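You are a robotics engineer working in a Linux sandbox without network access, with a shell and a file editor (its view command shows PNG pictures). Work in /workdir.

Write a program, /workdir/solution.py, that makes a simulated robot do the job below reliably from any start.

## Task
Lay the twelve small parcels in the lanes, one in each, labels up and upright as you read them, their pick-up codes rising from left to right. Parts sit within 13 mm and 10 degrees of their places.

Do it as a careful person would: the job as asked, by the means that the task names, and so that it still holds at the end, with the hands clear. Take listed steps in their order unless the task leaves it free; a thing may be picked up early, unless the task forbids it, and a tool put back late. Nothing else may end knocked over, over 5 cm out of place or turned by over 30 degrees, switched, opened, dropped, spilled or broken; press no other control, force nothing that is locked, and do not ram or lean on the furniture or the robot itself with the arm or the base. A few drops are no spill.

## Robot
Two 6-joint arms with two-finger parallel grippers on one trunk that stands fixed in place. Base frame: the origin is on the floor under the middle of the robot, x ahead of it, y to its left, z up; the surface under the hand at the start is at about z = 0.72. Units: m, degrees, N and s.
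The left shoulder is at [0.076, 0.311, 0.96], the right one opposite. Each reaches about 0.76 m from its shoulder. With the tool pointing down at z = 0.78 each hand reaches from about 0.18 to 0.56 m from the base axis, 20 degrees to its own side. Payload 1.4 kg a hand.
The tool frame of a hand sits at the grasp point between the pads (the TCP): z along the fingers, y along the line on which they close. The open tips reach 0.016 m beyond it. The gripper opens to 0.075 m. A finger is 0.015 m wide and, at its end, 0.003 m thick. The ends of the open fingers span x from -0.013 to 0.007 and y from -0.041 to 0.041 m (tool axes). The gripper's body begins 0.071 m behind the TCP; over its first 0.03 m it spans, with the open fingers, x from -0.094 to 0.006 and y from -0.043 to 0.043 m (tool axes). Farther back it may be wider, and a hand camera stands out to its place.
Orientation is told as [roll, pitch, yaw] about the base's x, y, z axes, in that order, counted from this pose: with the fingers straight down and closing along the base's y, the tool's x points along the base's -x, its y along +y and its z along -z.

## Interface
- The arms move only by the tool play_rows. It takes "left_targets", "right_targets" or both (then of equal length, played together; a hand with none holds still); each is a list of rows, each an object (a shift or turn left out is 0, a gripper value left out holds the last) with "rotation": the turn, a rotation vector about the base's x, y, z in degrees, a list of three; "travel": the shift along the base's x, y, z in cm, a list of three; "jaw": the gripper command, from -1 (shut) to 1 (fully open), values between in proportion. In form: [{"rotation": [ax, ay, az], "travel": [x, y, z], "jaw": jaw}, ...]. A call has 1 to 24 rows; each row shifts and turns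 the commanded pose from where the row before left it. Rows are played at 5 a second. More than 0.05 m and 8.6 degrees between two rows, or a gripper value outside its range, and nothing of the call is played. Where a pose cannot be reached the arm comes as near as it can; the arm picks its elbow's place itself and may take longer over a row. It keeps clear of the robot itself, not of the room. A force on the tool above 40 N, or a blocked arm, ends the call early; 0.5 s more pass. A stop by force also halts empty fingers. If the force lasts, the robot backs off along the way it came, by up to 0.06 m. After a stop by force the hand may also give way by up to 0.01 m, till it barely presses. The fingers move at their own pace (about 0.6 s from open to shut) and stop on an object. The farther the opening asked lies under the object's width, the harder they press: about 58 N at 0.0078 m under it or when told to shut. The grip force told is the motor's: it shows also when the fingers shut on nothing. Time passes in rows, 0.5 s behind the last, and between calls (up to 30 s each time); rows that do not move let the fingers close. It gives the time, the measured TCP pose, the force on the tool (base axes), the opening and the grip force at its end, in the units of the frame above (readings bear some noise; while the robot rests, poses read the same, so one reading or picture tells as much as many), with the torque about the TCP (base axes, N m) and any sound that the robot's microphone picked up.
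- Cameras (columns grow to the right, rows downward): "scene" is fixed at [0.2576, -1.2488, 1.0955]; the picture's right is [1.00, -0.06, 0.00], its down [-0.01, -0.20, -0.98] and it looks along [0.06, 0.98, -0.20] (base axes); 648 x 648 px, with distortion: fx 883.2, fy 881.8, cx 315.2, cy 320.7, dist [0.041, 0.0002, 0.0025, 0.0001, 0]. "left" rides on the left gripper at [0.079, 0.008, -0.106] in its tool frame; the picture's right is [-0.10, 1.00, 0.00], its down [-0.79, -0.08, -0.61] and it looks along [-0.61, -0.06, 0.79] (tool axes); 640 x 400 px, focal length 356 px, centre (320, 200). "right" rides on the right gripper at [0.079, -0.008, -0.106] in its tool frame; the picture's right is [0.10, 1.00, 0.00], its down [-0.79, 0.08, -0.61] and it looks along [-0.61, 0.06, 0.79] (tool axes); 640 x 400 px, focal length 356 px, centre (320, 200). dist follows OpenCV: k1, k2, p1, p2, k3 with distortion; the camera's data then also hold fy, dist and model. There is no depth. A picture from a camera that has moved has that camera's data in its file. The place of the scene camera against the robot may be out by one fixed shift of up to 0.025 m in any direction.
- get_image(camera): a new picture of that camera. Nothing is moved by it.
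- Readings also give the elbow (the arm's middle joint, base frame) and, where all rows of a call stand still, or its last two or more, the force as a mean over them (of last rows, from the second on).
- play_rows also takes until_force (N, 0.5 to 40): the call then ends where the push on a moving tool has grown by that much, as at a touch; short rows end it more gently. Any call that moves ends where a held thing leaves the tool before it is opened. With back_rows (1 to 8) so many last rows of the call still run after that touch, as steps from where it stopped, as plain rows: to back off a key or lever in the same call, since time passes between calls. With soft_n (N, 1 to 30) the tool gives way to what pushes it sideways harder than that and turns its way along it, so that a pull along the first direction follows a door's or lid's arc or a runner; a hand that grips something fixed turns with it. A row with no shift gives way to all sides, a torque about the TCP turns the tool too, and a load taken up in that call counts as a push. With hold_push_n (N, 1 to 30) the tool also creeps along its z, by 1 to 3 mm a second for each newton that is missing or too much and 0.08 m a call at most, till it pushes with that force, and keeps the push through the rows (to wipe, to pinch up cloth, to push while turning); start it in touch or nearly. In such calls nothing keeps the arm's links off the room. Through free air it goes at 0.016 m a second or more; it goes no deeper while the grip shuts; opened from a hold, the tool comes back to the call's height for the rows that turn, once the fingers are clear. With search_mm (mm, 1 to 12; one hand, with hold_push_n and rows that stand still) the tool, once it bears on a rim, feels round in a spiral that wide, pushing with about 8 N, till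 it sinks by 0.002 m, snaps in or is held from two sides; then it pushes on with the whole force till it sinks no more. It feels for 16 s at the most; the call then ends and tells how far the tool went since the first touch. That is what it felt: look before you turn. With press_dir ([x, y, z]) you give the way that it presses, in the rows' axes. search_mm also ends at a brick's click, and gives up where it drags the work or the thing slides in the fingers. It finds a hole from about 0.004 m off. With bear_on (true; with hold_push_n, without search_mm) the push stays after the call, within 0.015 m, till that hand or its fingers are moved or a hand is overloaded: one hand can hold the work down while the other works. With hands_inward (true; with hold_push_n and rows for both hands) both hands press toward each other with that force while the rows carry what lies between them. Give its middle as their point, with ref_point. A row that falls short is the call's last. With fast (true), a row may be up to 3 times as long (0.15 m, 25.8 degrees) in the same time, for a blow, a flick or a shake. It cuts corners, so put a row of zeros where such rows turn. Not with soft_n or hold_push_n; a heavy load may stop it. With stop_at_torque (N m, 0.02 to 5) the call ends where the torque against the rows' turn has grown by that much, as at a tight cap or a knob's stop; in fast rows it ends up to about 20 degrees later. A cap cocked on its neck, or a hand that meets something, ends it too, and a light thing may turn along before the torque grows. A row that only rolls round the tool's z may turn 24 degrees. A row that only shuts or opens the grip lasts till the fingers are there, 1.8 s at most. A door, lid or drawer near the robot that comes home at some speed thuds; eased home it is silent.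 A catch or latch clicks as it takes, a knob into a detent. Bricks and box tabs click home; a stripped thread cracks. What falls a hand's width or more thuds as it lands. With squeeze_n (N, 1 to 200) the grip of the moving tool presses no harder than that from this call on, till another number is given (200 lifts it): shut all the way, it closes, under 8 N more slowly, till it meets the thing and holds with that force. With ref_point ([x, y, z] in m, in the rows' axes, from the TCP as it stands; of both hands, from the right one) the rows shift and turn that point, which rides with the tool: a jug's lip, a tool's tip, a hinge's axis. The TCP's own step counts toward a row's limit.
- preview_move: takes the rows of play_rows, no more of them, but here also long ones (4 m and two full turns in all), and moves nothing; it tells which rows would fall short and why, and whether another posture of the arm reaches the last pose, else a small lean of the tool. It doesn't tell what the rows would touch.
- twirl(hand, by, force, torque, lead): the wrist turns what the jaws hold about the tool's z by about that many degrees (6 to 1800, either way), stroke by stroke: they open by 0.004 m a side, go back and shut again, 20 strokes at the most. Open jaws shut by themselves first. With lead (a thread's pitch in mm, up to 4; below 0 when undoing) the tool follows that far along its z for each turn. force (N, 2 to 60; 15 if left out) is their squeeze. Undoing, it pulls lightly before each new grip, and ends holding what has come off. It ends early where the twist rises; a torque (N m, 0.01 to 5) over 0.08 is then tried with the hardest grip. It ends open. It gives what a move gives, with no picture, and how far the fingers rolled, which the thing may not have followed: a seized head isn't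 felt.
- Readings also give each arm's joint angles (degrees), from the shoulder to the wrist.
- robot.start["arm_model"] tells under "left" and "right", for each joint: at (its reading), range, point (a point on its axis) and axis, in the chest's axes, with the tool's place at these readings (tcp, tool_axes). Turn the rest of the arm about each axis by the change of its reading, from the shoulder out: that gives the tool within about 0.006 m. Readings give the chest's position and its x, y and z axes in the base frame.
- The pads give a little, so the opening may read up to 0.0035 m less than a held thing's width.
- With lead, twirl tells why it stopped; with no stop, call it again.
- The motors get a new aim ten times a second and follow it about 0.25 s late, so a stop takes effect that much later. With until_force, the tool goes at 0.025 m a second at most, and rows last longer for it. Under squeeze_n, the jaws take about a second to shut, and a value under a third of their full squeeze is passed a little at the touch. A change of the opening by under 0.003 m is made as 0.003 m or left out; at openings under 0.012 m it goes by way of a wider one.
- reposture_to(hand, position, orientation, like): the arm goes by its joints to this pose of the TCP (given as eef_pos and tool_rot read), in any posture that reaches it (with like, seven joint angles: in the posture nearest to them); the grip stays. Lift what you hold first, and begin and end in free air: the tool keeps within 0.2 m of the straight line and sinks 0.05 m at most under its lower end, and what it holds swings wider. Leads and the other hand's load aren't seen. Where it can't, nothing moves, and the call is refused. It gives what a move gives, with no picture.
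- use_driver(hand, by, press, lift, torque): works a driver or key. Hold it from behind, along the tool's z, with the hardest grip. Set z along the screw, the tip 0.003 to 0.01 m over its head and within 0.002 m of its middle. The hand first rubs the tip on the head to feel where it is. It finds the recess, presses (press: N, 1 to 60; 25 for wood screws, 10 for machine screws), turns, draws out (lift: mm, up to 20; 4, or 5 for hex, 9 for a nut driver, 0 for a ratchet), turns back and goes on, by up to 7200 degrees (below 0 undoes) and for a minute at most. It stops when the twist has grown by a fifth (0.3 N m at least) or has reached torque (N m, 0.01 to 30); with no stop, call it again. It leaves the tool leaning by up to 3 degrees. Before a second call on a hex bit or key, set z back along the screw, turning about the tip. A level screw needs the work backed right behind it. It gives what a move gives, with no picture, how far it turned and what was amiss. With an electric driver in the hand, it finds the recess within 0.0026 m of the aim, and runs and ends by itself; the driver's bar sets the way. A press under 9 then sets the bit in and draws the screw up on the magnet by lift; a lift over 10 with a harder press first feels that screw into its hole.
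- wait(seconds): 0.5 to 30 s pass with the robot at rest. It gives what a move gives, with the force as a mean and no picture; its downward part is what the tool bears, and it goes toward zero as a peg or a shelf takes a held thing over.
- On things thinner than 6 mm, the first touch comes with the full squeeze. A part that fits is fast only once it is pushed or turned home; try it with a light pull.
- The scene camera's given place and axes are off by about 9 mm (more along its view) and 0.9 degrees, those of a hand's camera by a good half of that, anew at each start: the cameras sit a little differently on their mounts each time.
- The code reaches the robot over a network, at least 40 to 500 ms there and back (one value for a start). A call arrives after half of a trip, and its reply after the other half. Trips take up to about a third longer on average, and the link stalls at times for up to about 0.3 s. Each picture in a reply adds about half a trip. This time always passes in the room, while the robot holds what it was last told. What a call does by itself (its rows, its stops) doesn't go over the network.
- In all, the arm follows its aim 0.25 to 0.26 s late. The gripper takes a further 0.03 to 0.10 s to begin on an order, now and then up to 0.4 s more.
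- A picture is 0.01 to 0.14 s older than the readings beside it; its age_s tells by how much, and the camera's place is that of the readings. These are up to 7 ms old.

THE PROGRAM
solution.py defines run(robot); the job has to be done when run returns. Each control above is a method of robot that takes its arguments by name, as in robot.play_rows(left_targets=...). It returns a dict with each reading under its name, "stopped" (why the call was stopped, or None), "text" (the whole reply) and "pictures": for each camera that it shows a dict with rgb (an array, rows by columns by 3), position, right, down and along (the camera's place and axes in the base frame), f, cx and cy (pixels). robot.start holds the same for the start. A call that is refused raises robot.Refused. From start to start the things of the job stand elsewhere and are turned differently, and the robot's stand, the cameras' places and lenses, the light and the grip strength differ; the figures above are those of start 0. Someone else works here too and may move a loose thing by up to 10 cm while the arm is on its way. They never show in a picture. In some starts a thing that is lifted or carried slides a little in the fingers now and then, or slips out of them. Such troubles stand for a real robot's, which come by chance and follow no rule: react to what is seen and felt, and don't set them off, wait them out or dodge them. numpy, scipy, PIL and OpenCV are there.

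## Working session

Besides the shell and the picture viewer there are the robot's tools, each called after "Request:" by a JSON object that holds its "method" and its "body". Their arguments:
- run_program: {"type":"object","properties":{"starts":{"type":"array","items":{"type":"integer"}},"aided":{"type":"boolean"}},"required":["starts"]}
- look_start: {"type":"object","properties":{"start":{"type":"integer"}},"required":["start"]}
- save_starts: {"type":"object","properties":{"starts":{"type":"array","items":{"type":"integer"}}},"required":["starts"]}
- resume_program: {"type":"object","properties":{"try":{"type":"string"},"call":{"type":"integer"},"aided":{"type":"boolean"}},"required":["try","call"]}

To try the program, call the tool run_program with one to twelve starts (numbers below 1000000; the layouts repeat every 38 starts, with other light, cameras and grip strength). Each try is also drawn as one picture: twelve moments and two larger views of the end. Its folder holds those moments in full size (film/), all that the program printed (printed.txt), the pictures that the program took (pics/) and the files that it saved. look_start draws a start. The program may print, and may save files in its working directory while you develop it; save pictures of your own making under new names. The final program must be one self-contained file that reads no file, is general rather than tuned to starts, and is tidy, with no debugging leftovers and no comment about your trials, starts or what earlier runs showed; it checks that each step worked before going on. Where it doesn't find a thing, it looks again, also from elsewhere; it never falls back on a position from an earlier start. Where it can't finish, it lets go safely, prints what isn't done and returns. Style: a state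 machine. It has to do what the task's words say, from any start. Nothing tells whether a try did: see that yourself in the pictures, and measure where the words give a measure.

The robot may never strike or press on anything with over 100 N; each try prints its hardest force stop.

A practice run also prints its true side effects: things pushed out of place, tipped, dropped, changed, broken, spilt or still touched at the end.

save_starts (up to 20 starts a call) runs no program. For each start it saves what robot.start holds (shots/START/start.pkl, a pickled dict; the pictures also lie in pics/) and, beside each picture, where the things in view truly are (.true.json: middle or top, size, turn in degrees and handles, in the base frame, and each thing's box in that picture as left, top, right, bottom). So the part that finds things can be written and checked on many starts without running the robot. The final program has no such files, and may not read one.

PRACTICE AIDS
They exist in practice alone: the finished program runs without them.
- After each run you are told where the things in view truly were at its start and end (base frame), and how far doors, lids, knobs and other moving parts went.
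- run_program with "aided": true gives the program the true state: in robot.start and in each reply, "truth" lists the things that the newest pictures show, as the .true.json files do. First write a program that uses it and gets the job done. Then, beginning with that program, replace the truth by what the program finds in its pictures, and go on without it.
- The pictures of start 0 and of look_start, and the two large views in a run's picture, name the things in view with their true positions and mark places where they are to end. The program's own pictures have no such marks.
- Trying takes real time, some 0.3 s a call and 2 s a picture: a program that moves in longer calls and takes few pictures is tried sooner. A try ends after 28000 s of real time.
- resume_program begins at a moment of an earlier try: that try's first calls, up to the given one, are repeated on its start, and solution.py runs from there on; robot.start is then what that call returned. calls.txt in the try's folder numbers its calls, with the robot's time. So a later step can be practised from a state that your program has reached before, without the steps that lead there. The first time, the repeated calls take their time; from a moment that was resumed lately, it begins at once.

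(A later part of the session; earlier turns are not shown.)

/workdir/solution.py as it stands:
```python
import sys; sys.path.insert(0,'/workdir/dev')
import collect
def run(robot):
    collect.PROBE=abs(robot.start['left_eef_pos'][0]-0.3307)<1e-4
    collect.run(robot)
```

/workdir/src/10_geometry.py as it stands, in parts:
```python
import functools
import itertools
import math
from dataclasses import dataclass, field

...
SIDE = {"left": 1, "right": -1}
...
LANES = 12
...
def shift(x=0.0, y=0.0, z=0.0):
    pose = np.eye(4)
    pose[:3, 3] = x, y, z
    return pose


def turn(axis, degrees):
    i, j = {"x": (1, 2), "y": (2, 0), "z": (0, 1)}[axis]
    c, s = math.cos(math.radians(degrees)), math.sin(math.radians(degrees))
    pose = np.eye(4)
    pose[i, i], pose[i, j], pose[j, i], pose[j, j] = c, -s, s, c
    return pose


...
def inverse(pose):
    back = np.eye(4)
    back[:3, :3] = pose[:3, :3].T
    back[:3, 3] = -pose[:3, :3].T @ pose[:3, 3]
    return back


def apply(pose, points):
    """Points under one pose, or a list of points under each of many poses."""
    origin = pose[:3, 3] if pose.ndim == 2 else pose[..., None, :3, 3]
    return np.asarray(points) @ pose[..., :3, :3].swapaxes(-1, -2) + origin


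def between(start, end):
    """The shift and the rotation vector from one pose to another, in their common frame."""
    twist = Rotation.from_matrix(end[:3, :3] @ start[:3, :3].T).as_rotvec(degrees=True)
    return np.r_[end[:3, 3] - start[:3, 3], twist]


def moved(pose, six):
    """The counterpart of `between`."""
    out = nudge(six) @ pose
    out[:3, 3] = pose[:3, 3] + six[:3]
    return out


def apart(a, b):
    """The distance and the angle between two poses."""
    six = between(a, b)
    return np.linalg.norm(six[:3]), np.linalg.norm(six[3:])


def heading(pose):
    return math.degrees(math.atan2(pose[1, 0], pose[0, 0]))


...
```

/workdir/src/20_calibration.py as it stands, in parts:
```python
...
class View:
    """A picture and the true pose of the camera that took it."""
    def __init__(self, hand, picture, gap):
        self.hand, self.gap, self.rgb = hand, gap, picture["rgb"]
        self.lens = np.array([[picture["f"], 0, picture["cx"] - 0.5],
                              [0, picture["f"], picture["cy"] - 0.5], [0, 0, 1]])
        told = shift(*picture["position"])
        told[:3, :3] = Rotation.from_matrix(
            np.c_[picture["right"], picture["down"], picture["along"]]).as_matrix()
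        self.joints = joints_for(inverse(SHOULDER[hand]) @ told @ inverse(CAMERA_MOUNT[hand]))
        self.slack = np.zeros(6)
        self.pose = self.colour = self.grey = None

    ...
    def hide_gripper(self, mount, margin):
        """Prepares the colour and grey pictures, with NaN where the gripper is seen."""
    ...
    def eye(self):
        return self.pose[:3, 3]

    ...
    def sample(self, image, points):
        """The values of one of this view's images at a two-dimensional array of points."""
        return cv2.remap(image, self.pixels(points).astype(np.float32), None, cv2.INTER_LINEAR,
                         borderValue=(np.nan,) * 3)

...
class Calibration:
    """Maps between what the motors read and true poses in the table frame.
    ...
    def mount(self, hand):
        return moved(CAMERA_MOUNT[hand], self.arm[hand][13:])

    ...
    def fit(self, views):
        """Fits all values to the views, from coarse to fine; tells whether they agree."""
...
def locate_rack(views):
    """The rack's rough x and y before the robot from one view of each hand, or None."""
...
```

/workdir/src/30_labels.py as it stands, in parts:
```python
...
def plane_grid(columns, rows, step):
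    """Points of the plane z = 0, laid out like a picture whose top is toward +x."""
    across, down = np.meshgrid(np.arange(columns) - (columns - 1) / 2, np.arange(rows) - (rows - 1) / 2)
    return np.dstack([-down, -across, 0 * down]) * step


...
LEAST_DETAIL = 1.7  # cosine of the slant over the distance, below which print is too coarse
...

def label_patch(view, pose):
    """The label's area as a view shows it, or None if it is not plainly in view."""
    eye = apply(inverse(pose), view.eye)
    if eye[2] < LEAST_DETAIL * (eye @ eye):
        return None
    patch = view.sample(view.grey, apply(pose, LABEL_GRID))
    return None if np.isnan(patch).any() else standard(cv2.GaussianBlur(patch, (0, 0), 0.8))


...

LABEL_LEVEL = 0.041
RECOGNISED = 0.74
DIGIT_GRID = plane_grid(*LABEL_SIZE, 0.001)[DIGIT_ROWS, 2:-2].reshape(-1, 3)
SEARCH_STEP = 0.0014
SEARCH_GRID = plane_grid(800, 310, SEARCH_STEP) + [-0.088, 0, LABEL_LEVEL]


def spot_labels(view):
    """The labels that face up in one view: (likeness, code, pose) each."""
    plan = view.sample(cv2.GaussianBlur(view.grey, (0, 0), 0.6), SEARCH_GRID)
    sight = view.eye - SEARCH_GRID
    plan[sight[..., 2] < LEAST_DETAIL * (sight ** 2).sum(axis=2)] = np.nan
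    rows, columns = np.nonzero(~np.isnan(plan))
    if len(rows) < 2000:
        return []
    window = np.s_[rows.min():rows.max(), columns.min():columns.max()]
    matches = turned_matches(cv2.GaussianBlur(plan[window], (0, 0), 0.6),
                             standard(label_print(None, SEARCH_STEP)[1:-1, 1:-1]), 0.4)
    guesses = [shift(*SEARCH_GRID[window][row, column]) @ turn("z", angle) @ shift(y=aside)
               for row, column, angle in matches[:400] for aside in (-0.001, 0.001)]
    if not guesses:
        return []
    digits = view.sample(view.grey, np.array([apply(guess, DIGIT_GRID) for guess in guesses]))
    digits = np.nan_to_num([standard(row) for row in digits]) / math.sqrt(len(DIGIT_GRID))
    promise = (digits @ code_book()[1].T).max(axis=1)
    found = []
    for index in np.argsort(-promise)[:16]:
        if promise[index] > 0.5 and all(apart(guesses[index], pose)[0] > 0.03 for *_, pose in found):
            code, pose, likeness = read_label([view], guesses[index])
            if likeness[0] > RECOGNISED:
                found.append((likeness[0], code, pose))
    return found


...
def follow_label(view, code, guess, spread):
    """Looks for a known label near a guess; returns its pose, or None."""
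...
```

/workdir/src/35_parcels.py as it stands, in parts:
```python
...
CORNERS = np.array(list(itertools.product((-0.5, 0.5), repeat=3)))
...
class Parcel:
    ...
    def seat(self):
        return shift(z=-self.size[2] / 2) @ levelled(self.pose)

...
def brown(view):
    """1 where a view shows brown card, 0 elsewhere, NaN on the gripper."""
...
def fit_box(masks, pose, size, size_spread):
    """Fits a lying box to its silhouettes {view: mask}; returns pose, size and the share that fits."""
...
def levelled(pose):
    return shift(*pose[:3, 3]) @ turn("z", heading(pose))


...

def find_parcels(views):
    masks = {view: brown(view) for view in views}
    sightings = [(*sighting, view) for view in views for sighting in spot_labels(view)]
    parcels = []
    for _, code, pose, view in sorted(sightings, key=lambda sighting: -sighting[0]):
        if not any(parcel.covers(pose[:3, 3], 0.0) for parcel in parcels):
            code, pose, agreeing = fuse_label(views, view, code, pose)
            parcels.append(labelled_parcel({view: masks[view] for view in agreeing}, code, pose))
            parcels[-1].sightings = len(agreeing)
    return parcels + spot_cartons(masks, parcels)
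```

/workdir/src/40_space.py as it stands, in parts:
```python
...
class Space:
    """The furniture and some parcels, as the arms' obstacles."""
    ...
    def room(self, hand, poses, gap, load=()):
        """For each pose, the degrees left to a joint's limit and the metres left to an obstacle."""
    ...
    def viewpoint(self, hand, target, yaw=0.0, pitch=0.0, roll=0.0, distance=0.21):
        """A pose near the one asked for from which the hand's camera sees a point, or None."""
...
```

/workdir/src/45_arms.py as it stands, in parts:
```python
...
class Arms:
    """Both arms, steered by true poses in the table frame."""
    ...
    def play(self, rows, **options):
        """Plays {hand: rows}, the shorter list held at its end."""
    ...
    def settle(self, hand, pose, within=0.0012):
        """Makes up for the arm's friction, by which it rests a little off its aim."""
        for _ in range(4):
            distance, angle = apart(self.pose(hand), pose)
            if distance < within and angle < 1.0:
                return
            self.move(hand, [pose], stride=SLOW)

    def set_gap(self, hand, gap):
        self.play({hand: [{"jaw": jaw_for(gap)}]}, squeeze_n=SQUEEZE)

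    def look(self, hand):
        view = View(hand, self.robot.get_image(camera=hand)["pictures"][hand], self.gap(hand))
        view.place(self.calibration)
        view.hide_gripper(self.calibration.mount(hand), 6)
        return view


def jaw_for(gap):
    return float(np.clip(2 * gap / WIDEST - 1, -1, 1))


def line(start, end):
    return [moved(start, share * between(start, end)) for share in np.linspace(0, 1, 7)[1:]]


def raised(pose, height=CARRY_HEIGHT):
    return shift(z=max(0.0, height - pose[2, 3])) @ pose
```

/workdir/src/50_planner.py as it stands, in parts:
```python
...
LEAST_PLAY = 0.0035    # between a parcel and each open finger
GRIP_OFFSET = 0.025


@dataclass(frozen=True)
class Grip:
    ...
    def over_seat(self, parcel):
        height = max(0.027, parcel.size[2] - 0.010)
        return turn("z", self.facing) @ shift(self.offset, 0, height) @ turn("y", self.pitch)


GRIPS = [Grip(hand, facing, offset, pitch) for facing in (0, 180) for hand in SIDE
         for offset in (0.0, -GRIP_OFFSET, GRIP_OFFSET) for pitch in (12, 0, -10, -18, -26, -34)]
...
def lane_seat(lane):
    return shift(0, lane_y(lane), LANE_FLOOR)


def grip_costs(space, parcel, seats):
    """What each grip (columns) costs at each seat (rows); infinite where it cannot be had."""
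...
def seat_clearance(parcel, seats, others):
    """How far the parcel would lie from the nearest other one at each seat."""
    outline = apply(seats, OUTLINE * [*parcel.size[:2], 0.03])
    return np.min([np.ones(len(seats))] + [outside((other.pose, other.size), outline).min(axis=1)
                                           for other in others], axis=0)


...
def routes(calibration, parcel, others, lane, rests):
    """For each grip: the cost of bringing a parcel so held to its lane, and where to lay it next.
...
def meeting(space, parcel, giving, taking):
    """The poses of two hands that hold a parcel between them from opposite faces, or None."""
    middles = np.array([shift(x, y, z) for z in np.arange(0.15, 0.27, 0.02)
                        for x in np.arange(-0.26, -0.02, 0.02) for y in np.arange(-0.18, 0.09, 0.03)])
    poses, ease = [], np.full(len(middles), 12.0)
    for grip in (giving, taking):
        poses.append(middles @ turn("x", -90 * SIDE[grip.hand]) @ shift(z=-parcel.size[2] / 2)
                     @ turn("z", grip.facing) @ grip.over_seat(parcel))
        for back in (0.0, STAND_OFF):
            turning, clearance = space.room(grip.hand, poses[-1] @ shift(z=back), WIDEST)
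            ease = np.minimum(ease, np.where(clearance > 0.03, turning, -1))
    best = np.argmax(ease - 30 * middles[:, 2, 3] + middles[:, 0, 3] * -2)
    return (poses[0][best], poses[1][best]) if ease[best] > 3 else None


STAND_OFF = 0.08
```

```bash
cd /workdir; python - <<'E'
s=open('src/50_planner.py').read()
s=s.replace("np.full(len(middles), 12.0)","np.full(len(middles), 8.0)").replace("np.argmax(ease - 30 * middles[:, 2, 3] + middles[:, 0, 3] * -2)","np.argmax(np.where(ease > 3, ease - 50 * middles[:, 2, 3] - 10 * middles[:, 0, 3], -99))")
s=s.replace("\n\nSTAND_OFF = 0.08\n","").replace("GRIP_OFFSET = 0.025\n","GRIP_OFFSET = 0.025\nSTAND_OFF = 0.08       # from where a hand looks at a parcel held out to it\n")
open('src/50_planner.py','w').write(s)
s=open('src/30_labels.py').read()
s=s.replace('''SEARCH_GRID = plane_grid(800, 310, SEARCH_STEP) + [-0.088, 0, LABEL_LEVEL]


def spot_labels(view):
    """The labels that face up in one view: (likeness, code, pose) each."""
    plan = view.sample(cv2.GaussianBlur(view.grey, (0, 0), 0.6), SEARCH_GRID)
    sight = view.eye - SEARCH_GRID
''','''

def spot_labels(view, plane, size):
    """The labels in one view within `size` round a plane's origin: (likeness, code, pose) each."""
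    grid = plane_grid(round(size[1] / SEARCH_STEP), round(size[0] / SEARCH_STEP), SEARCH_STEP)
    plan = view.sample(cv2.GaussianBlur(view.grey, (0, 0), 0.6), apply(plane, grid))
    sight = apply(inverse(plane), view.eye) - grid
''').replace("guesses = [shift(*SEARCH_GRID[window][row, column])","guesses = [plane @ shift(*grid[window][row, column])").replace("LABEL_LEVEL = 0.041\n","")
open('src/30_labels.py','w').write(s)
s=open('src/35_parcels.py').read()
s=s.replace('''def find_parcels(views):
    masks = {view: brown(view) for view in views}
    sightings = [(*sighting, view) for view in views for sighting in spot_labels(view)]
''','''def find_parcels(views):
    masks = {view: brown(view) for view in views}
    for view in views:
        if view.labels is None:
            view.labels = spot_labels(view, shift(-0.088, 0, 0.041), (0.44, 1.14))
    sightings = [(*sighting, view) for view in views for sighting in view.labels]
''')
open('src/35_parcels.py','w').write(s)
s=open('src/20_calibration.py').read()
s=s.replace("self.pose = self.colour = self.grey = None","self.pose = self.colour = self.grey = self.labels = None")
open('src/20_calibration.py','w').write(s)
E
cat > src/60_job.py <<'E'
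# ----------------------------------------------------------------------------
# The job, as a state machine
# ----------------------------------------------------------------------------

# Survey stations of the left hand, mirrored for the right one: the point looked at (x, y),
# the hand's yaw, pitch and roll, and the camera's distance.
STATIONS = [(-0.14, 0.45, -40, 12, 0, 0.28), (-0.09, 0.38, -20, 0, 0, 0.28), (0.06, 0.38, 0, 12, 0, 0.28),
            (-0.10, 0.38, 55, 0, 0, 0.30), (-0.18, 0.32, 40, 12, 0, 0.28), (-0.25, 0.32, 0, 12, 0, 0.31),
            (-0.15, 0.32, -20, 18, 0, 0.31), (-0.02, 0.30, 0, -25, 0, 0.28), (-0.10, 0.22, 0, 5, -22, 0.32),
            (-0.21, 0.23, 40, 18, 0, 0.31), (-0.23, 0.19, 0, 12, 0, 0.31), (0.04, 0.13, 0, 0, 0, 0.28),
            (0.00, 0.08, -40, 18, 0, 0.31), (-0.10, 0.08, -65, -5, 0, 0.29)]
PEERING_GAP = 0.013    # fingers this close hide little of a picture
PAD_GIVE = 0.002
RESTING = np.array([0.005, 0.005, 0.0005, 1.5, 1.5, 8.0])   # a label of known height
HELD = np.array([0.008, 0.001, 0.005, 1.0, 8.0, 1.5])       # a label between the fingers


class State(enum.Enum):
    ORIENT = enum.auto()
    SURVEY = enum.auto()
    CHOOSE = enum.auto()
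    INSPECT = enum.auto()
    PICK_UP = enum.auto()
    HAND_OVER = enum.auto()
    SET_DOWN = enum.auto()
    CHECK = enum.auto()
    RECOVER = enum.auto()
    FINISH = enum.auto()


class Job:
    def __init__(self, robot):
        self.arms = Arms(robot)
        self.start_views = [View(hand, robot.start["pictures"][hand], self.arms.gap(hand)) for hand in SIDE]
        self.calibrated = False
        self.parcels = []
        self.surveyed = False     # nothing has been touched since the last survey
        self.parcel = self.grip = self.seat = None   # the move in hand
        self.hold = None          # the held parcel's pose in the hand
        self.visits = collections.Counter()

    def run(self):
        state = State.ORIENT
        while state is not State.FINISH:
            self.visits[state] += 1
            if self.visits[State.SURVEY] > 8 or self.visits[State.CHOOSE] > 70:
                break
            note(self, state.name)
            try:
                state = getattr(self, state.name.lower())()
            except Stopped as stop:
                print(f"Stopped in {state.name}: {stop}")
                state = State.RECOVER
        self.finish()

    # -- helpers --

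    @property
    def others(self):
        return [parcel for parcel in self.parcels if parcel is not self.parcel]

    def space(self, parcels=None):
        return Space(self.arms.calibration, self.parcels if parcels is None else parcels)

    def rest_pose(self, hand):
        return self.arms.calibration.base @ shift(0.29, 0.44 * SIDE[hand], 0.95)

    def way(self, hand, pose):
        """The legs by which a hand goes up, if it is low, and across to a pose."""
        here, gap = self.arms.pose(hand), self.arms.gap(hand)
        if self.hold is not None and hand == self.grip.hand:
            load = np.c_[apply(self.hold, CORNERS * self.parcel.size), np.zeros(8)]
            across = self.space(self.others).way(hand, raised(here), pose, gap, load)
        else:
            across = self.space().way(hand, raised(here), pose, gap)
        return [line(here, raised(here)), across] if here[2, 3] < CARRY_HEIGHT - 0.02 else [across[1:]]

    def go(self, hand, pose, gap=None):
        self.arms.move(hand, *self.way(hand, pose), gap=gap)

    def go_both(self, poses, gap):
        rows = {hand: self.arms.rows(hand, self.way(hand, pose), BRISK) for hand, pose in poses.items()}
        for own in rows.values():
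            own[0]["jaw"] = jaw_for(gap)
        self.arms.play(rows)

    def park(self, hand):
        if apart(self.arms.pose(hand), self.rest_pose(hand))[0] > 0.03:
            self.go(hand, self.rest_pose(hand))

    def lane_of(self, parcel):
        """Its rank among the codes read so far."""
        return sum(other.code is not None and other.code < parcel.code for other in self.parcels)

    def in_place(self, parcel):
        if parcel.code is None or not parcel.face_up:
            return False
        off = between(lane_seat(self.lane_of(parcel)), parcel.seat)
        return abs(off[0]) < 0.007 and abs(off[1]) < 0.006 and abs(off[2]) < 0.006 and abs(off[5]) < 5

    def look_at(self, hand, parcel, yaw, gap=None):
        """Takes a picture of a lying parcel; returns it, or None if the hand cannot."""
        target = (parcel.pose @ parcel.label if parcel.face_up else parcel.pose)[:3, 3]
        pose = self.space().viewpoint(hand, target, yaw, distance=0.21 if parcel.face_up else 0.28)
        if pose is None:
            return None
        self.go(hand, pose, gap)
        return self.arms.look(hand)

    def follow(self, view):
        """Brings the parcels' poses up to date; tells whether all that should be in view are."""
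        for parcel in self.parcels:
            guess = parcel.pose @ parcel.label
            if not parcel.face_up and parcel is self.parcel:
                pose, _, share = fit_box({view: brown(view)}, parcel.pose, parcel.size, 0.0001)
                note(self, 'box', share, between(parcel.pose, pose) * MM)
                if share < 0.5:
                    return False
                parcel.pose = pose
            elif parcel.face_up and (parcel is self.parcel or label_patch(view, guess, 2.6) is not None):
                label = follow_label(view, parcel.code, guess, RESTING)
                if label is None:
                    note(self, 'missing', parcel.code)
                    return False
                if parcel is self.parcel or apart(levelled(label), guess)[0] > 0.004:
                    note(self, 'label', parcel.code, between(guess, label) * MM)
                    parcel.pose = levelled(label) @ inverse(parcel.label)
        return True

    def holds(self, hand):
        return self.arms.gap(hand) > self.parcel.size[1] - 0.012

    # -- states --

    def orient(self):
        """Finds the rack roughly."""
        for x, pitch in ((0.27, 0), (0.33, 0), (0.27, 15), (0.36, -12)):
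            self.arms.play({hand: self.arms.rows(hand, [line(
                self.arms.pose(hand), shift(x, 0.28 * side, 0.28) @ turn("y", pitch))], BRISK)
                for hand, side in SIDE.items()})
            views = [self.arms.look(hand) for hand in SIDE]
            rack = locate_rack(views)
            if rack is not None:
                self.start_views += views
                self.arms.calibration = Calibration(*rack)
                return State.SURVEY
        return State.FINISH

    def survey(self):
        """Sweeps both cameras over the table and finds all parcels."""
        self.parcel, views = None, []
        aside = 0.02 * ((self.visits[State.SURVEY] % 3) - 1)
        self.go_both({hand: self.rest_pose(hand) for hand in SIDE}, PEERING_GAP)
        for stations in zip(STATIONS, reversed(STATIONS)):
            poses = {hand: self.space().viewpoint(hand, (x + aside / 2, side * y + aside, 0.035),
                                                  side * yaw, pitch, side * roll, distance)
                     for (hand, side), (x, y, yaw, pitch, roll, distance) in zip(SIDE.items(), stations)}
            poses = {hand: pose for hand, pose in poses.items() if pose is not None}
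            if poses:
                self.go_both(poses, PEERING_GAP)
                views += [self.arms.look(hand) for hand in poses]
        if not self.calibrated:
            self.calibrated = self.arms.calibration.fit(views + self.start_views)
            note(self, 'calibration', self.calibrated, self.arms.calibration.values)
            if not self.calibrated:
                self.arms.calibration = Calibration()
                return State.ORIENT
            for view in views:
                view.hide_gripper(self.arms.calibration.mount(view.hand), 6)
        self.go_both({hand: self.rest_pose(hand) for hand in SIDE}, PEERING_GAP)
        known, self.parcels = {parcel.code: parcel for parcel in self.parcels}, find_parcels(views)
        doubtful = [parcel for parcel in self.parcels if parcel.sightings == 1]
        for parcel in doubtful:
            hand = "left" if parcel.pose[1, 3] > self.arms.calibration.base[1, 3] else "right"
            views += filter(None, [self.look_at(hand, parcel, yaw) for yaw in (-25, 25)])
            self.park(hand)
        if doubtful:
            self.parcels = find_parcels(views)
        for parcel in self.parcels:
            if parcel.code is not None and parcel.code in known:
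                label = parcel.pose @ parcel.label
                parcel.size, parcel.carton = known[parcel.code].size, known[parcel.code].carton
                parcel.pose = label @ inverse(parcel.label)
        note(self, 'parcels', *[(p.code, p.sightings, (p.pose[:3, 3] * 1e3).round(1).tolist(), round(heading(p.pose), 1), (p.size * 1e3).round().tolist()) for p in self.parcels])
        self.surveyed = True
        return State.CHOOSE if len(self.parcels) == LANES else State.SURVEY

    def choose(self):
        """Picks the next move: unread parcels are turned over first, as the order depends on them."""
        waiting = [parcel for parcel in self.parcels if not self.in_place(parcel)]
        if not waiting:
            return State.FINISH if self.surveyed else State.SURVEY
        move = next_move(self.arms.calibration, self.parcels, waiting, self.lane_of)
        if move is None:
            return State.FINISH if self.surveyed else State.SURVEY
        self.parcel, self.grip, self.seat = move
        note(self, 'move', self.parcel.code, self.grip, self.seat is not None and (self.seat[:3, 3].round(3), round(heading(self.seat))))
        return State.INSPECT

    def inspect(self):
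        """Looks at the parcel from close by: it may have been moved."""
        hand, before = self.grip.hand, self.parcel.pose
        self.park(other_hand(hand))
        yaw = heading(self.parcel.seat @ self.grip.over_seat(self.parcel))
        view = self.look_at(hand, self.parcel, yaw, WIDEST)
        if view is None or not self.follow(view):
            return State.SURVEY
        distance, angle = apart(before, self.parcel.pose)
        return State.PICK_UP if distance < 0.005 and angle < 4 else State.CHOOSE

    def pick_up(self):
        arms, hand, parcel = self.arms, self.grip.hand, self.parcel
        grasp = parcel.seat @ self.grip.over_seat(parcel)
        gap = parcel.size[1] + 2 * LEAST_PLAY
        spare = self.space(self.others).room(hand, grasp[None], gap)[1][0] - 0.002
        above = shift(z=parcel.size[2] + 0.028 - self.grip.over_seat(parcel)[2, 3]) @ grasp
        self.surveyed = False
        arms.move(hand, *self.way(hand, raised(grasp, CARRY_HEIGHT - 0.01)), [above],
                  gap=gap + 2 * np.clip(spare, 0, 0.005))
        note(self, 'above', between(above, arms.pose(hand)) * MM)
        arms.settle(hand, above)
        arms.move(hand, line(above, grasp), stride=SLOW, until_force=20)
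        note(self, 'down', between(grasp, arms.pose(hand)) * MM, arms.gap(hand))
        arms.settle(hand, grasp, 0.0025)
        arms.set_gap(hand, 0.0)
        note(self, 'shut', between(grasp, arms.pose(hand)) * MM, arms.gap(hand), arms.reading[hand + '_gripper_force'])
        if not self.holds(hand):
            return State.RECOVER
        parcel.size[1] = arms.gap(hand) + PAD_GIVE
        self.hold = squared(inverse(arms.pose(hand)) @ parcel.pose)
        arms.move(hand, line(grasp, raised(grasp)), stride=2 * SLOW)
        if not self.holds(hand):
            return State.RECOVER
        return State.SET_DOWN if parcel.face_up else State.HAND_OVER

    def hand_over(self):
        """Turns a parcel label up: the other hand takes it by the opposite face."""
        arms, parcel, giver = self.arms, self.parcel, self.grip.hand
        taker, space = other_hand(giver), self.space(self.others)
        taking = Grip(taker, 0, -GRIP_OFFSET, -18)
        giving_pose, taking_pose = meeting(space, parcel, self.grip, taking)
        self.go(giver, giving_pose)
        self.go(taker, taking_pose @ shift(z=STAND_OFF), WIDEST)
        parcel.pose = arms.pose(giver) @ self.hold
        if not self.holds(giver):
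            return State.RECOVER
        labels = spot_labels(arms.look(taker), parcel.pose @ shift(z=parcel.size[2] / 2), (0.18, 0.12))
        note(self, 'read', [(l, c, between(parcel.pose @ parcel.label, p) * MM) for l, c, p in labels])
        if labels:
            _, parcel.code, label = max(labels, key=lambda found: found[0])
            parcel.pose = label @ inverse(parcel.label)
        facing = 0 if parcel.pose[:3, 0] @ taking_pose[:3, 0] > 0 else 180
        taking = Grip(taker, facing, taking.offset, taking.pitch)
        grasp = parcel.pose @ shift(z=-parcel.size[2] / 2) @ taking.over_seat(parcel)
        note(self, 'grasp', between(taking_pose, grasp) * MM)
        arms.move(taker, line(arms.pose(taker), grasp @ shift(z=0.04)), line(grasp @ shift(z=0.04), grasp),
                  stride=SLOW, until_force=20)
        arms.settle(taker, grasp, 0.002)
        arms.set_gap(taker, 0.0)
        note(self, 'taken', between(grasp, arms.pose(taker)) * MM, arms.gap(taker), arms.gap(giver))
        if not self.holds(taker):
            return State.RECOVER
        self.grip, self.hold = taking, squared(inverse(arms.pose(taker)) @ parcel.pose)
        arms.set_gap(giver, WIDEST)
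        arms.move(giver, line(arms.pose(giver), giving_pose @ shift(z=STAND_OFF)), stride=2 * SLOW)
        self.parcels = self.others
        self.park(giver)
        self.parcels.append(parcel)
        costs, seats = routes(arms.calibration, parcel, self.others, self.lane_of(parcel), rests=True)
        self.seat = seats[GRIPS.index(taking)]
        note(self, 'onward', costs[GRIPS.index(taking)], self.seat[:3, 3], heading(self.seat))
        return State.SET_DOWN

    def set_down(self):
        arms, hand, parcel = self.arms, self.grip.hand, self.parcel
        lying = self.seat @ shift(z=parcel.size[2] / 2)
        self.go(hand, raised(lying @ inverse(self.hold)))
        if not self.holds(hand):
            return State.RECOVER
        expected = arms.pose(hand) @ self.hold @ parcel.label
        label = follow_label(arms.look(hand), parcel.code, expected, HELD)
        note(self, 'held', label is not None and between(np.eye(4), inverse(expected) @ label) * MM, arms.gap(hand))
        release = shift(z=0.001) @ lying @ inverse(self.hold)
        above = shift(z=0.018) @ release
        arms.move(hand, line(arms.pose(hand), above), stride=1.5 * SLOW)
        note(self, 'above', between(above, arms.pose(hand)) * MM)
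        arms.settle(hand, above)
        arms.move(hand, line(above, release), stride=SLOW, until_force=20)
        note(self, 'down', between(release, arms.pose(hand)) * MM, arms.reading[hand + '_contact_force'])
        arms.set_gap(hand, parcel.size[1] + 2 * LEAST_PLAY)
        parcel.pose, self.hold = lying, None
        here = arms.pose(hand)
        arms.move(hand, line(here, raised(here, CARRY_HEIGHT - 0.01)), stride=1.5 * SLOW)
        return State.CHECK

    def check(self):
        """Sees where the parcel has come to lie."""
        view = self.look_at(self.grip.hand, self.parcel, heading(self.arms.pose(self.grip.hand)), WIDEST)
        return State.CHOOSE if view is not None and self.follow(view) else State.SURVEY

    def recover(self):
        return State.FINISH

    def finish(self):
        self.hold = None
        for hand in SIDE:
            self.park(hand)
        print("Not in place:", [parcel.code for parcel in self.parcels if not self.in_place(parcel)])


def other_hand(hand):
    return "left" if hand == "right" else "right"


def squared(hold):
    """A parcel's pose in the hand once the fingers have centred it and turned it square."""
    across = np.array([0.0, np.sign(hold[1, 1]), 0.0])
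    along = hold[:3, 0] * [1, 0, 1] / np.linalg.norm(hold[::2, 0][:2])
    pose = shift(hold[0, 3], 0, hold[2, 3])
    pose[:3, :3] = np.c_[along, across, np.cross(along, across)]
    return pose


def run(robot):
    Job(robot).run()
E
cat >> src/50_planner.py <<'E'


def next_move(calibration, parcels, waiting, lane_of):
    """The cheapest useful move: parcel, grip and seat (None for one to be turned over), or None."""
    def others(parcel):
        return [other for other in parcels if other is not parcel]

    picks = {parcel: grip_costs(Space(calibration, others(parcel)), parcel, parcel.seat[None])[0]
             for parcel in waiting}
    turnovers = [(cost, parcel, grip, None) for parcel in waiting if not parcel.face_up
                 for cost, grip in zip(picks[parcel], GRIPS) if grip.offset > 0 and cost < np.inf]
    if turnovers:
        return min(turnovers, key=lambda move: move[0])[1:]
    upright = [parcel for parcel in waiting if parcel.face_up and picks[parcel].min() < np.inf]
    free = [parcel for parcel in upright
            if seat_clearance(parcel, lane_seat(lane_of(parcel))[None], others(parcel))[0] >= 0.004]
    in_the_way = [parcel for parcel in upright if parcel not in free and parcel.pose[0, 3] > -0.12]
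    for group, rests in ((free, False), (free, True), (in_the_way, True)):
        moves = []
        for parcel in group:
            costs, seats = routes(calibration, parcel, others(parcel), lane_of(parcel), rests)
            best = np.argmin(picks[parcel] + costs)
            moves.append((picks[parcel][best] + costs[best], parcel, GRIPS[best], seats[best]))
            if rests and moves[-1][0] < 2.7:
                break
        if moves and min(move[0] for move in moves) < np.inf:
            return min(moves, key=lambda move: move[0])[1:]
    return None
E
sed -i 's/^import functools/import collections\nimport enum\nimport functools/; s/from dataclasses import dataclass, field/from dataclasses import dataclass/' src/10_geometry.py
python - <<'E'
s=open('/workdir/src/30_labels.py').read()
s=s.replace("def label_patch(view, pose):","def label_patch(view, pose, detail=LEAST_DETAIL):").replace("if eye[2] < LEAST_DETAIL * (eye @ eye)","if eye[2] < detail * (eye @ eye)")
open('/workdir/src/30_labels.py','w').write(s)
E
cat > dev/debug.py <<'E'


# DEBUG
import pickle, time
MM = np.array([1e3, 1e3, 1e3, 1, 1, 1])
np.set_printoptions(precision=1, suppress=True, linewidth=250)
_T0 = time.time(); _LOG = open('notes.txt', 'w'); _PICS = []; _CALLS = [0]
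def note(job, *a):
    with np.printoptions(precision=3 if a[0] in ('calibration', 'move', 'onward') else 1):
        print('%4d %4.0f %6.1f' % (_CALLS[0], time.time() - _T0, job.arms.reading.get('t', 0)), *[round(float(x), 4) if isinstance(x, (float, np.floating)) else x for x in a], file=_LOG, flush=True)
    if a[0] in ('INSPECT', 'SURVEY', 'PICK_UP'):
        pickle.dump(dict(values=job.arms.calibration.values, guess=job.arms.calibration.guess, parcels=[(p.pose, p.size, p.carton, p.code) for p in job.parcels]), open('state_%04d.pkl' % _CALLS[0], 'wb'))
class _Spy:
    def __init__(s, r): s._r = r; s.start = r.start; s.Refused = r.Refused
    def __getattr__(s, n):
        def call(**k):
            _CALLS[0] += 1
            r = getattr(s._r, n)(**k)
            if n == 'get_image':
                p = dict(r['pictures'][k['camera']]); p['rgb'] = cv2.imencode('.png', p['rgb'])[1]
                with open('views.pkl', 'ab') as f: pickle.dump((_CALLS[0], k['camera'], p, s.last[k['camera'] + '_finger_gap']), f)
            else:
                s.last = r
                odd = [l for l in r['text'].split('\n') if any(w in l for w in ('reach', 'sound', 'short', 'thud', 'left the', 'stopp'))]
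                if odd: print('   !', _CALLS[0], odd, file=_LOG, flush=True)
            return r
        return call
def run(robot):
    Job(_Spy(robot)).run()
E
cat > dev/build.py <<'E'
import glob,sys,re
src='\n\n'.join(open(f).read().strip('\n')+'\n' for f in sorted(glob.glob('/workdir/src/[0-9]*.py')))
if 'final' in sys.argv:
    src=re.sub(r'(?m)^ *note\(.*\n','',src)
else: src+=open('/workdir/dev/debug.py').read()
open('/workdir/solution.py','w').write(src);compile(src,'s','exec');print(len(src.split('\n')),'lines')
E
python dev/build.py
```

```text
1522 lines
```

Request:
{"method": "run_program", "body": {"starts": [24]}}

```text
start 24: the program ran to its end; ended at 864 s after 493 calls; force stops 0; side effects: none; picture: runs/008_start24/film.png
truly, at the start (base frame, m): small parcel middle [0.319, -0.183, 0.737], turned -95.0 degrees; small parcel middle [0.47, -0.18, 0.75], turned -90.0 degrees; small parcel middle [0.274, 0.114, 0.734], turned 90.0 degrees; small parcel middle [0.247, -0.398, 0.741], turned -11.0 degrees; small parcel middle [0.271, 0.208, 0.735], turned 79.0 degrees; small parcel middle [0.245, 0.452, 0.738], turned 160.0 degrees; small parcel middle [0.47, 0.324, 0.747], turned -90.0 degrees; small parcel middle [0.277, -0.105, 0.741], turned 87.0 degrees; small parcel middle [0.266, 0.315, 0.739], turned -70.0 degrees; small parcel middle [0.47, 0.036, 0.746], turned -90.0 degrees; small parcel middle [0.266, -0.289, 0.737], turned 93.0 degrees; small parcel middle [0.254, 0.007, 0.739], turned -83.0 degrees
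truly, at the end (base frame, m): small parcel middle [0.472, 0.395, 0.749], turned -92.0 degrees; small parcel middle [0.47, -0.18, 0.75], turned -90.0 degrees; small parcel middle [0.274, 0.114, 0.734], turned 90.0 degrees; small parcel middle [0.247, -0.398, 0.741], turned -11.0 degrees; small parcel middle [0.472, 0.109, 0.747], turned -91.0 degrees; small parcel middle [0.245, 0.452, 0.738], turned 160.0 degrees; small parcel middle [0.47, 0.324, 0.747], turned -90.0 degrees; small parcel middle [0.467, -0.109, 0.753], turned -90.0 degrees; small parcel middle [0.266, 0.315, 0.739], turned -70.0 degrees; small parcel middle [0.47, 0.036, 0.746], turned -90.0 degrees; small parcel middle [0.266, -0.289, 0.737], turned 93.0 degrees; small parcel middle [0.254, 0.007, 0.739], turned -83.0 degrees; door lever middle [0.089, 0.822, 1.021], turned to -0.0 degrees (shut 0.0, open 40.0)
truly, parts that move: door lever turns from 0 (shut) to 40 (open) degrees: -0 at the start, -0 to -0 on the way, -0 at the end
Not in place: [(7, 3, 4, 0), (7, 0, 2, 1), (7, 1, 2, 0), (7, 1, 4, 6), (7, 4, 1, 5), (7, 0, 3, 5), (7, 2, 8, 0), (7, 0, 5, 3), (7, 3, 0, 4)]
```

```bash
cd /workdir; cut -c1-260 runs/008_start24/notes.txt | head -120
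```

```text
   0    0    0.0 ORIENT
   3    7    2.1 SURVEY
  46  106   52.5 calibration True [ 0.469 -0.006 -0.7   -0.006 -0.002  0.003 -0.084 -0.611 -0.753  1.205 -0.443 -1.663 -0.03  -2.515 -1.466 -0.684 -0.005 -0.     0.001  0.009  0.626  0.048  0.007  0.002 -0.003  0.211 -0.847 -0.49   1.42  -0.793  3.198 -0.468  
  0.002  0.003 -0.005 -0.24   0.084  0.095]
  47  140   65.8 parcels ((7, 3, 4, 0), 5, [-204.5, -289.0, 17.4], -176.5, [116.0, 52.0, 35.0]) ((7, 0, 1, 2), 4, [-151.6, -183.3, 17.3], -4.9, [124.0, 56.0, 35.0]) ((7, 0, 2, 1), 4, [-0.3, -180.6, 30.4], -0.7, [116.0, 52.0, 37.0]) ((7, 1, 2, 0), 4, [-225.3, 4
  47  140   65.8 CHOOSE
  47  141   65.8 move None Grip(hand='left', facing=180, offset=0.025, pitch=0) False
  47  141   65.8 INSPECT
  49  161   91.7 box 1.0 [ 2.2  0.1 -0.   0.  -0.   0.3]
  49  161   91.7 PICK_UP
  50  163   94.5 above [-0.2 -1.2  0.6  0.2 -0.2 -0.2]
  54  169   99.8 down [ 0.5 -0.6  2.9 -0.3 -0.6 -0.1] 0.0679
  56  172  102.8 shut [-1.1 -0.3 -0.9  0.3  0.1 -0.1] 0.0514 20.7
  57  175  104.7 HAND_OVER
  60  189  113.1 read [(np.float64(0.9282392859458923), (7, 1, 0, 2), array([ -71.4,   -0.3,    0.5,    4.4, -179.9,    0.2]))]
  60  189  113.1 grasp [ 3.8  3.3  1.3 -0.1  0.4  1.8]
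  63  203  121.6 taken [ 0.3  0.3 -1.5  0.1  0.2  0.1] 0.0514 0.0514
  66  214  129.2 onward 2.0791 [-0.145 -0.456  0.   ] -105.0
  66  214  129.2 SET_DOWN
  68  224  134.2 held False 0.0514
  69  226  136.8 above [ 1.2  0.8  1.4 -0.   0.1 -0.2]
  71  231  139.6 down [ 0.6  0.6 -1.2  0.1 -0.   0.4] [-0.4, 0.7, -0.6]
  73  234  143.0 CHECK
  75  238  144.5 label (7, 1, 0, 2) [-0.1 -1.4 -0.3  1.7  0.1  0.2]
  75  238  144.5 CHOOSE
  75  239  144.5 move None Grip(hand='left', facing=180, offset=0.025, pitch=0) False
  75  239  144.5 INSPECT
  78  250  154.3 box 0.6562 [-2.7  0.5 -0.   0.   0.   1. ]
  78  250  154.3 PICK_UP
  79  252  156.8 above [ 2.7 -2.2  0.1 -0.2 -0.1  0.2]
  84  258  163.7 down [ 0.2  0.   1.7  0.   0.1 -0.1] 0.0633
  85  261  165.6 shut [-0.4  0.3 -1.1  0.1  0.2  0. ] 0.0497 22.7
  86  263  167.4 HAND_OVER
  89  277  175.5 read [(np.float64(0.9325845241546631), (7, 2, 0, 8), array([-70.8,   0.8,   1.2,  -3. , 179.9,  -0.3]))]
  89  277  175.5 grasp [ 6.2 -0.8  3.7 -0.1  0.7  1. ]
  92  288  184.1 taken [ 1.1  0.7 -1.7 -0.5  0.5  0. ] 0.0497 0.0497
  95  300  191.9 onward 0.6683 [ 0.    -0.108  0.012] 0.0
  95  300  191.9 SET_DOWN
  97  308  195.8 held False 0.0497
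  98  311  198.1 above [ 1.2 -1.2  1.1  0.1 -0.  -0.1]
 101  315  201.9 down [-1.  -0.5  0.7 -0.  -0.1  0.1] [-1.1, 0.1, 0.8]
 103  318  204.9 CHECK
 105  322  206.4 label (7, 2, 0, 8) [-2.6 -0.6 -0.4  0.1  1.   0.6]
 105  322  206.4 CHOOSE
 105  324  206.4 move (7, 3, 0, 4) Grip(hand='right', facing=0, offset=0.0, pitch=-18) (array([ 0.   , -0.252,  0.012]), 0)
 105  324  206.4 INSPECT
 107  329  210.6 missing (7, 3, 0, 4)
 107  329  210.6 SURVEY
 156  453  289.9 parcels ((7, 3, 4, 0), 4, [-204.6, -289.0, 16.5], -176.4, [116.0, 52.0, 35.0]) ((7, 0, 1, 2), 5, [-151.7, -183.3, 16.2], -5.0, [124.0, 56.0, 35.0]) ((7, 0, 2, 1), 3, [-0.7, -181.1, 31.0], -0.8, [116.0, 52.0, 37.0]) ((7, 2, 0, 8), 2, [-3.6, -11
 156  453  289.9 CHOOSE
 156  454  289.9 move (7, 1, 0, 2) Grip(hand='right', facing=0, offset=0.0, pitch=-34) (array([0.   , 0.108, 0.012]), 0)
 156  454  289.9 INSPECT
 158  463  297.3 label (7, 1, 0, 2) [ 1.  -0.8 -0.4  1.7 -0.1  0.1]
 158  463  297.3 PICK_UP
 159  465  300.4 above [ 0.1 -2.9  1.1  0.  -0.3 -0.7]
 163  472  306.0 down [ 0.4 -0.4 -0.4 -0.2 -0.2  0. ] 0.0707
 164  475  308.1 shut [-0.3 -0.3 -0.8 -0.2 -0.1  0.1] 0.0514 21.7
 165  479  309.9 SET_DOWN
 167  490  314.4 held False 0.0514
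 168  493  316.7 above [-0.5  0.3  1.2 -0.1  0.4  0. ]
 172  504  321.8 down [ 2.3  1.9  9.8  0.9 -0.6 -0. ] [-1.5, 0.1, 0.1]
 174  508  325.0 CHECK
 176  512  326.5 label (7, 1, 0, 2) [12.1  8.1  0.5  1.  -1.4 -0.7]
 176  512  326.5 label (7, 3, 0, 4) [ 8.6  4.2  0.5 -0.4 -1.7 -0.9]
 176  512  326.5 CHOOSE
 176  513  326.5 move (7, 3, 0, 4) Grip(hand='right', facing=0, offset=0.0, pitch=-18) (array([ 0.   , -0.252,  0.012]), 0)
 176  513  326.5 INSPECT
 178  521  330.0 label (7, 1, 0, 2) [-8.3 -4.2 -0.2 -0.3  0.7 -0.2]
 178  521  330.0 missing (7, 3, 0, 4)
 178  521  330.0 SURVEY
 227  655  409.7 parcels ((7, 3, 4, 0), 5, [-204.5, -289.1, 17.5], -176.6, [116.0, 52.0, 35.0]) ((7, 0, 1, 2), 4, [-151.7, -183.3, 16.7], -5.0, [124.0, 56.0, 35.0]) ((7, 2, 0, 8), 3, [-2.2, -109.1, 31.3], 0.1, [117.0, 52.0, 43.0]) ((7, 0, 2, 1), 2, [-0.8, -181
 227  655  409.7 CHOOSE
 227  656  409.7 move (7, 3, 0, 4) Grip(hand='right', facing=0, offset=0.0, pitch=-18) (array([ 0.   , -0.252,  0.012]), 0)
 227  656  409.7 INSPECT
 229  666  417.0 label (7, 1, 0, 2) [11.8 12.6  0.8  3.6 -2.9  0.8]
 229  666  417.0 missing (7, 3, 0, 4)
 229  666  417.0 SURVEY
 273  769  472.7 parcels ((7, 3, 4, 0), 5, [-204.6, -288.9, 17.1], -176.5, [116.0, 52.0, 35.0]) ((7, 0, 1, 2), 4, [-151.8, -183.2, 16.4], -5.0, [124.0, 56.0, 35.0]) ((7, 2, 0, 8), 2, [-3.2, -106.7, 31.4], 0.5, [117.0, 52.0, 43.0]) ((7, 0, 2, 1), 3, [-0.5, -180
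 273  769  472.7 CHOOSE
 273  770  472.7 move (7, 3, 0, 4) Grip(hand='right', facing=0, offset=0.0, pitch=-18) (array([ 0.   , -0.252,  0.012]), 0)
 273  770  472.7 INSPECT
 275  792  493.4 label (7, 1, 0, 2) [19.5 18.7  0.9  4.7 -4.2  0.8]
 275  792  493.4 missing (7, 3, 0, 4)
 275  792  493.4 SURVEY
 324  919  572.5 parcels ((7, 3, 4, 0), 4, [-204.7, -289.0, 16.5], -176.4, [116.0, 52.0, 35.0]) ((7, 2, 0, 8), 2, [-1.1, -106.0, 28.2], 0.7, [117.0, 52.0, 43.0]) ((7, 0, 1, 2), 5, [-151.7, -183.0, 16.2], -5.0, [124.0, 56.0, 35.0]) ((7, 0, 2, 1), 3, [-0.9, -181
 324  919  572.5 CHOOSE
 324  920  572.5 move (7, 3, 0, 4) Grip(hand='right', facing=0, offset=0.0, pitch=-18) (array([ 0.   , -0.252,  0.012]), 0)
 324  920  572.5 INSPECT
 326  927  579.7 label (7, 1, 0, 2) [14.7 14.6  0.8  3.9 -3.2  1. ]
 326  927  579.7 missing (7, 3, 0, 4)
 326  927  579.7 SURVEY
 370 1015  635.9 parcels ((7, 3, 4, 0), 5, [-204.6, -289.0, 17.1], -176.7, [116.0, 52.0, 35.0]) ((7, 0, 1, 2), 4, [-151.6, -182.8, 15.9], -5.0, [124.0, 56.0, 35.0]) ((7, 2, 0, 8), 3, [-2.2, -108.5, 31.1], 0.1, [117.0, 52.0, 43.0]) ((7, 0, 2, 1), 2, [-0.4, -181
 370 1015  635.9 CHOOSE
 370 1016  635.9 move (7, 3, 0, 4) Grip(hand='right', facing=0, offset=0.0, pitch=-18) (array([ 0.   , -0.252,  0.012]), 0)
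 370 1016  635.9 INSPECT
 372 1032  656.2 label (7, 1, 0, 2) [ 3.9  4.8  0.1  0.9 -0.3  0.5]
 372 1032  656.2 missing (7, 3, 0, 4)
 372 1032  656.2 SURVEY
 416 1116  712.6 parcels ((7, 3, 4, 0), 5, [-204.4, -288.7, 16.3], -176.5, [116.0, 52.0, 35.0]) ((7, 0, 1, 2), 4, [-151.7, -183.3, 16.5], -5.0, [124.0, 56.0, 35.0]) ((7, 0, 2, 1), 3, [-0.0, -181.1, 30.7], -0.7, [116.0, 52.0, 37.0]) ((7, 2, 0, 8), 3, [-1.5, -10
 416 1116  712.6 CHOOSE
 416 1117  712.6 move (7, 0, 1, 2) Grip(hand='left', facing=0, offset=0.0, pitch=-26) (array([0.   , 0.396, 0.012]), 0)
 416 1117  712.6 INSPECT
 418 1137  733.4 label (7, 0, 1, 2) [-1.4  0.8 -0.2 -0.4  1.8  0.6]
 418 1137  733.4 PICK_UP
 419 1139  735.9 above [-0.1 -1.8  3.8 -0.8  0.1  0.1]
 424 1147  742.8 down [ 1.6 -1.9  8.  -0.6 -0.5  0. ] 0.0745
 426 1151  746.2 shut [-0.5  0.4 -3.6  0.2  0.3  0. ] 0.0518 20.7
 427 1154  748.1 SET_DOWN
 429 1162  752.5 held False 0.0518
 430 1166  755.0 above [ 0.6 -1.6  1.7 -0.1 -0.3 -0.2]
 432 1171  757.6 down [ 0.5  0.2  1.1  0.1 -0.4 -0.1] [0.4, -0.3, 0.0]
 434 1174  760.9 CHECK
 436 1176  762.4 missing (7, 0, 1, 2)
 436 1176  762.4 SURVEY
 490 1308  850.6 parcels ((7, 3, 4, 0), 4, [-204.8, -289.0, 16.9], -176.4, [116.0, 52.0, 35.0]) ((7, 2, 0, 8), 2, [-2.9, -106.6, 31.1], 0.6, [117.0, 52.0, 43.0]) ((7, 0, 2, 1), 3, [-1.1, -181.2, 31.6], -0.9, [116.0, 52.0, 37.0]) ((7, 1, 2, 0), 4, [-225.0, 454.
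 490 1308  850.6 CHOOSE
 490 1309  850.6 move (7, 3, 0, 4) Grip(hand='right', facing=0, offset=0.0, pitch=-18) (array([ 0.   , -0.252,  0.012]), 0)
 490 1309  850.6 INSPECT
 492 1317  858.8 missing (7, 1, 0, 2)
```

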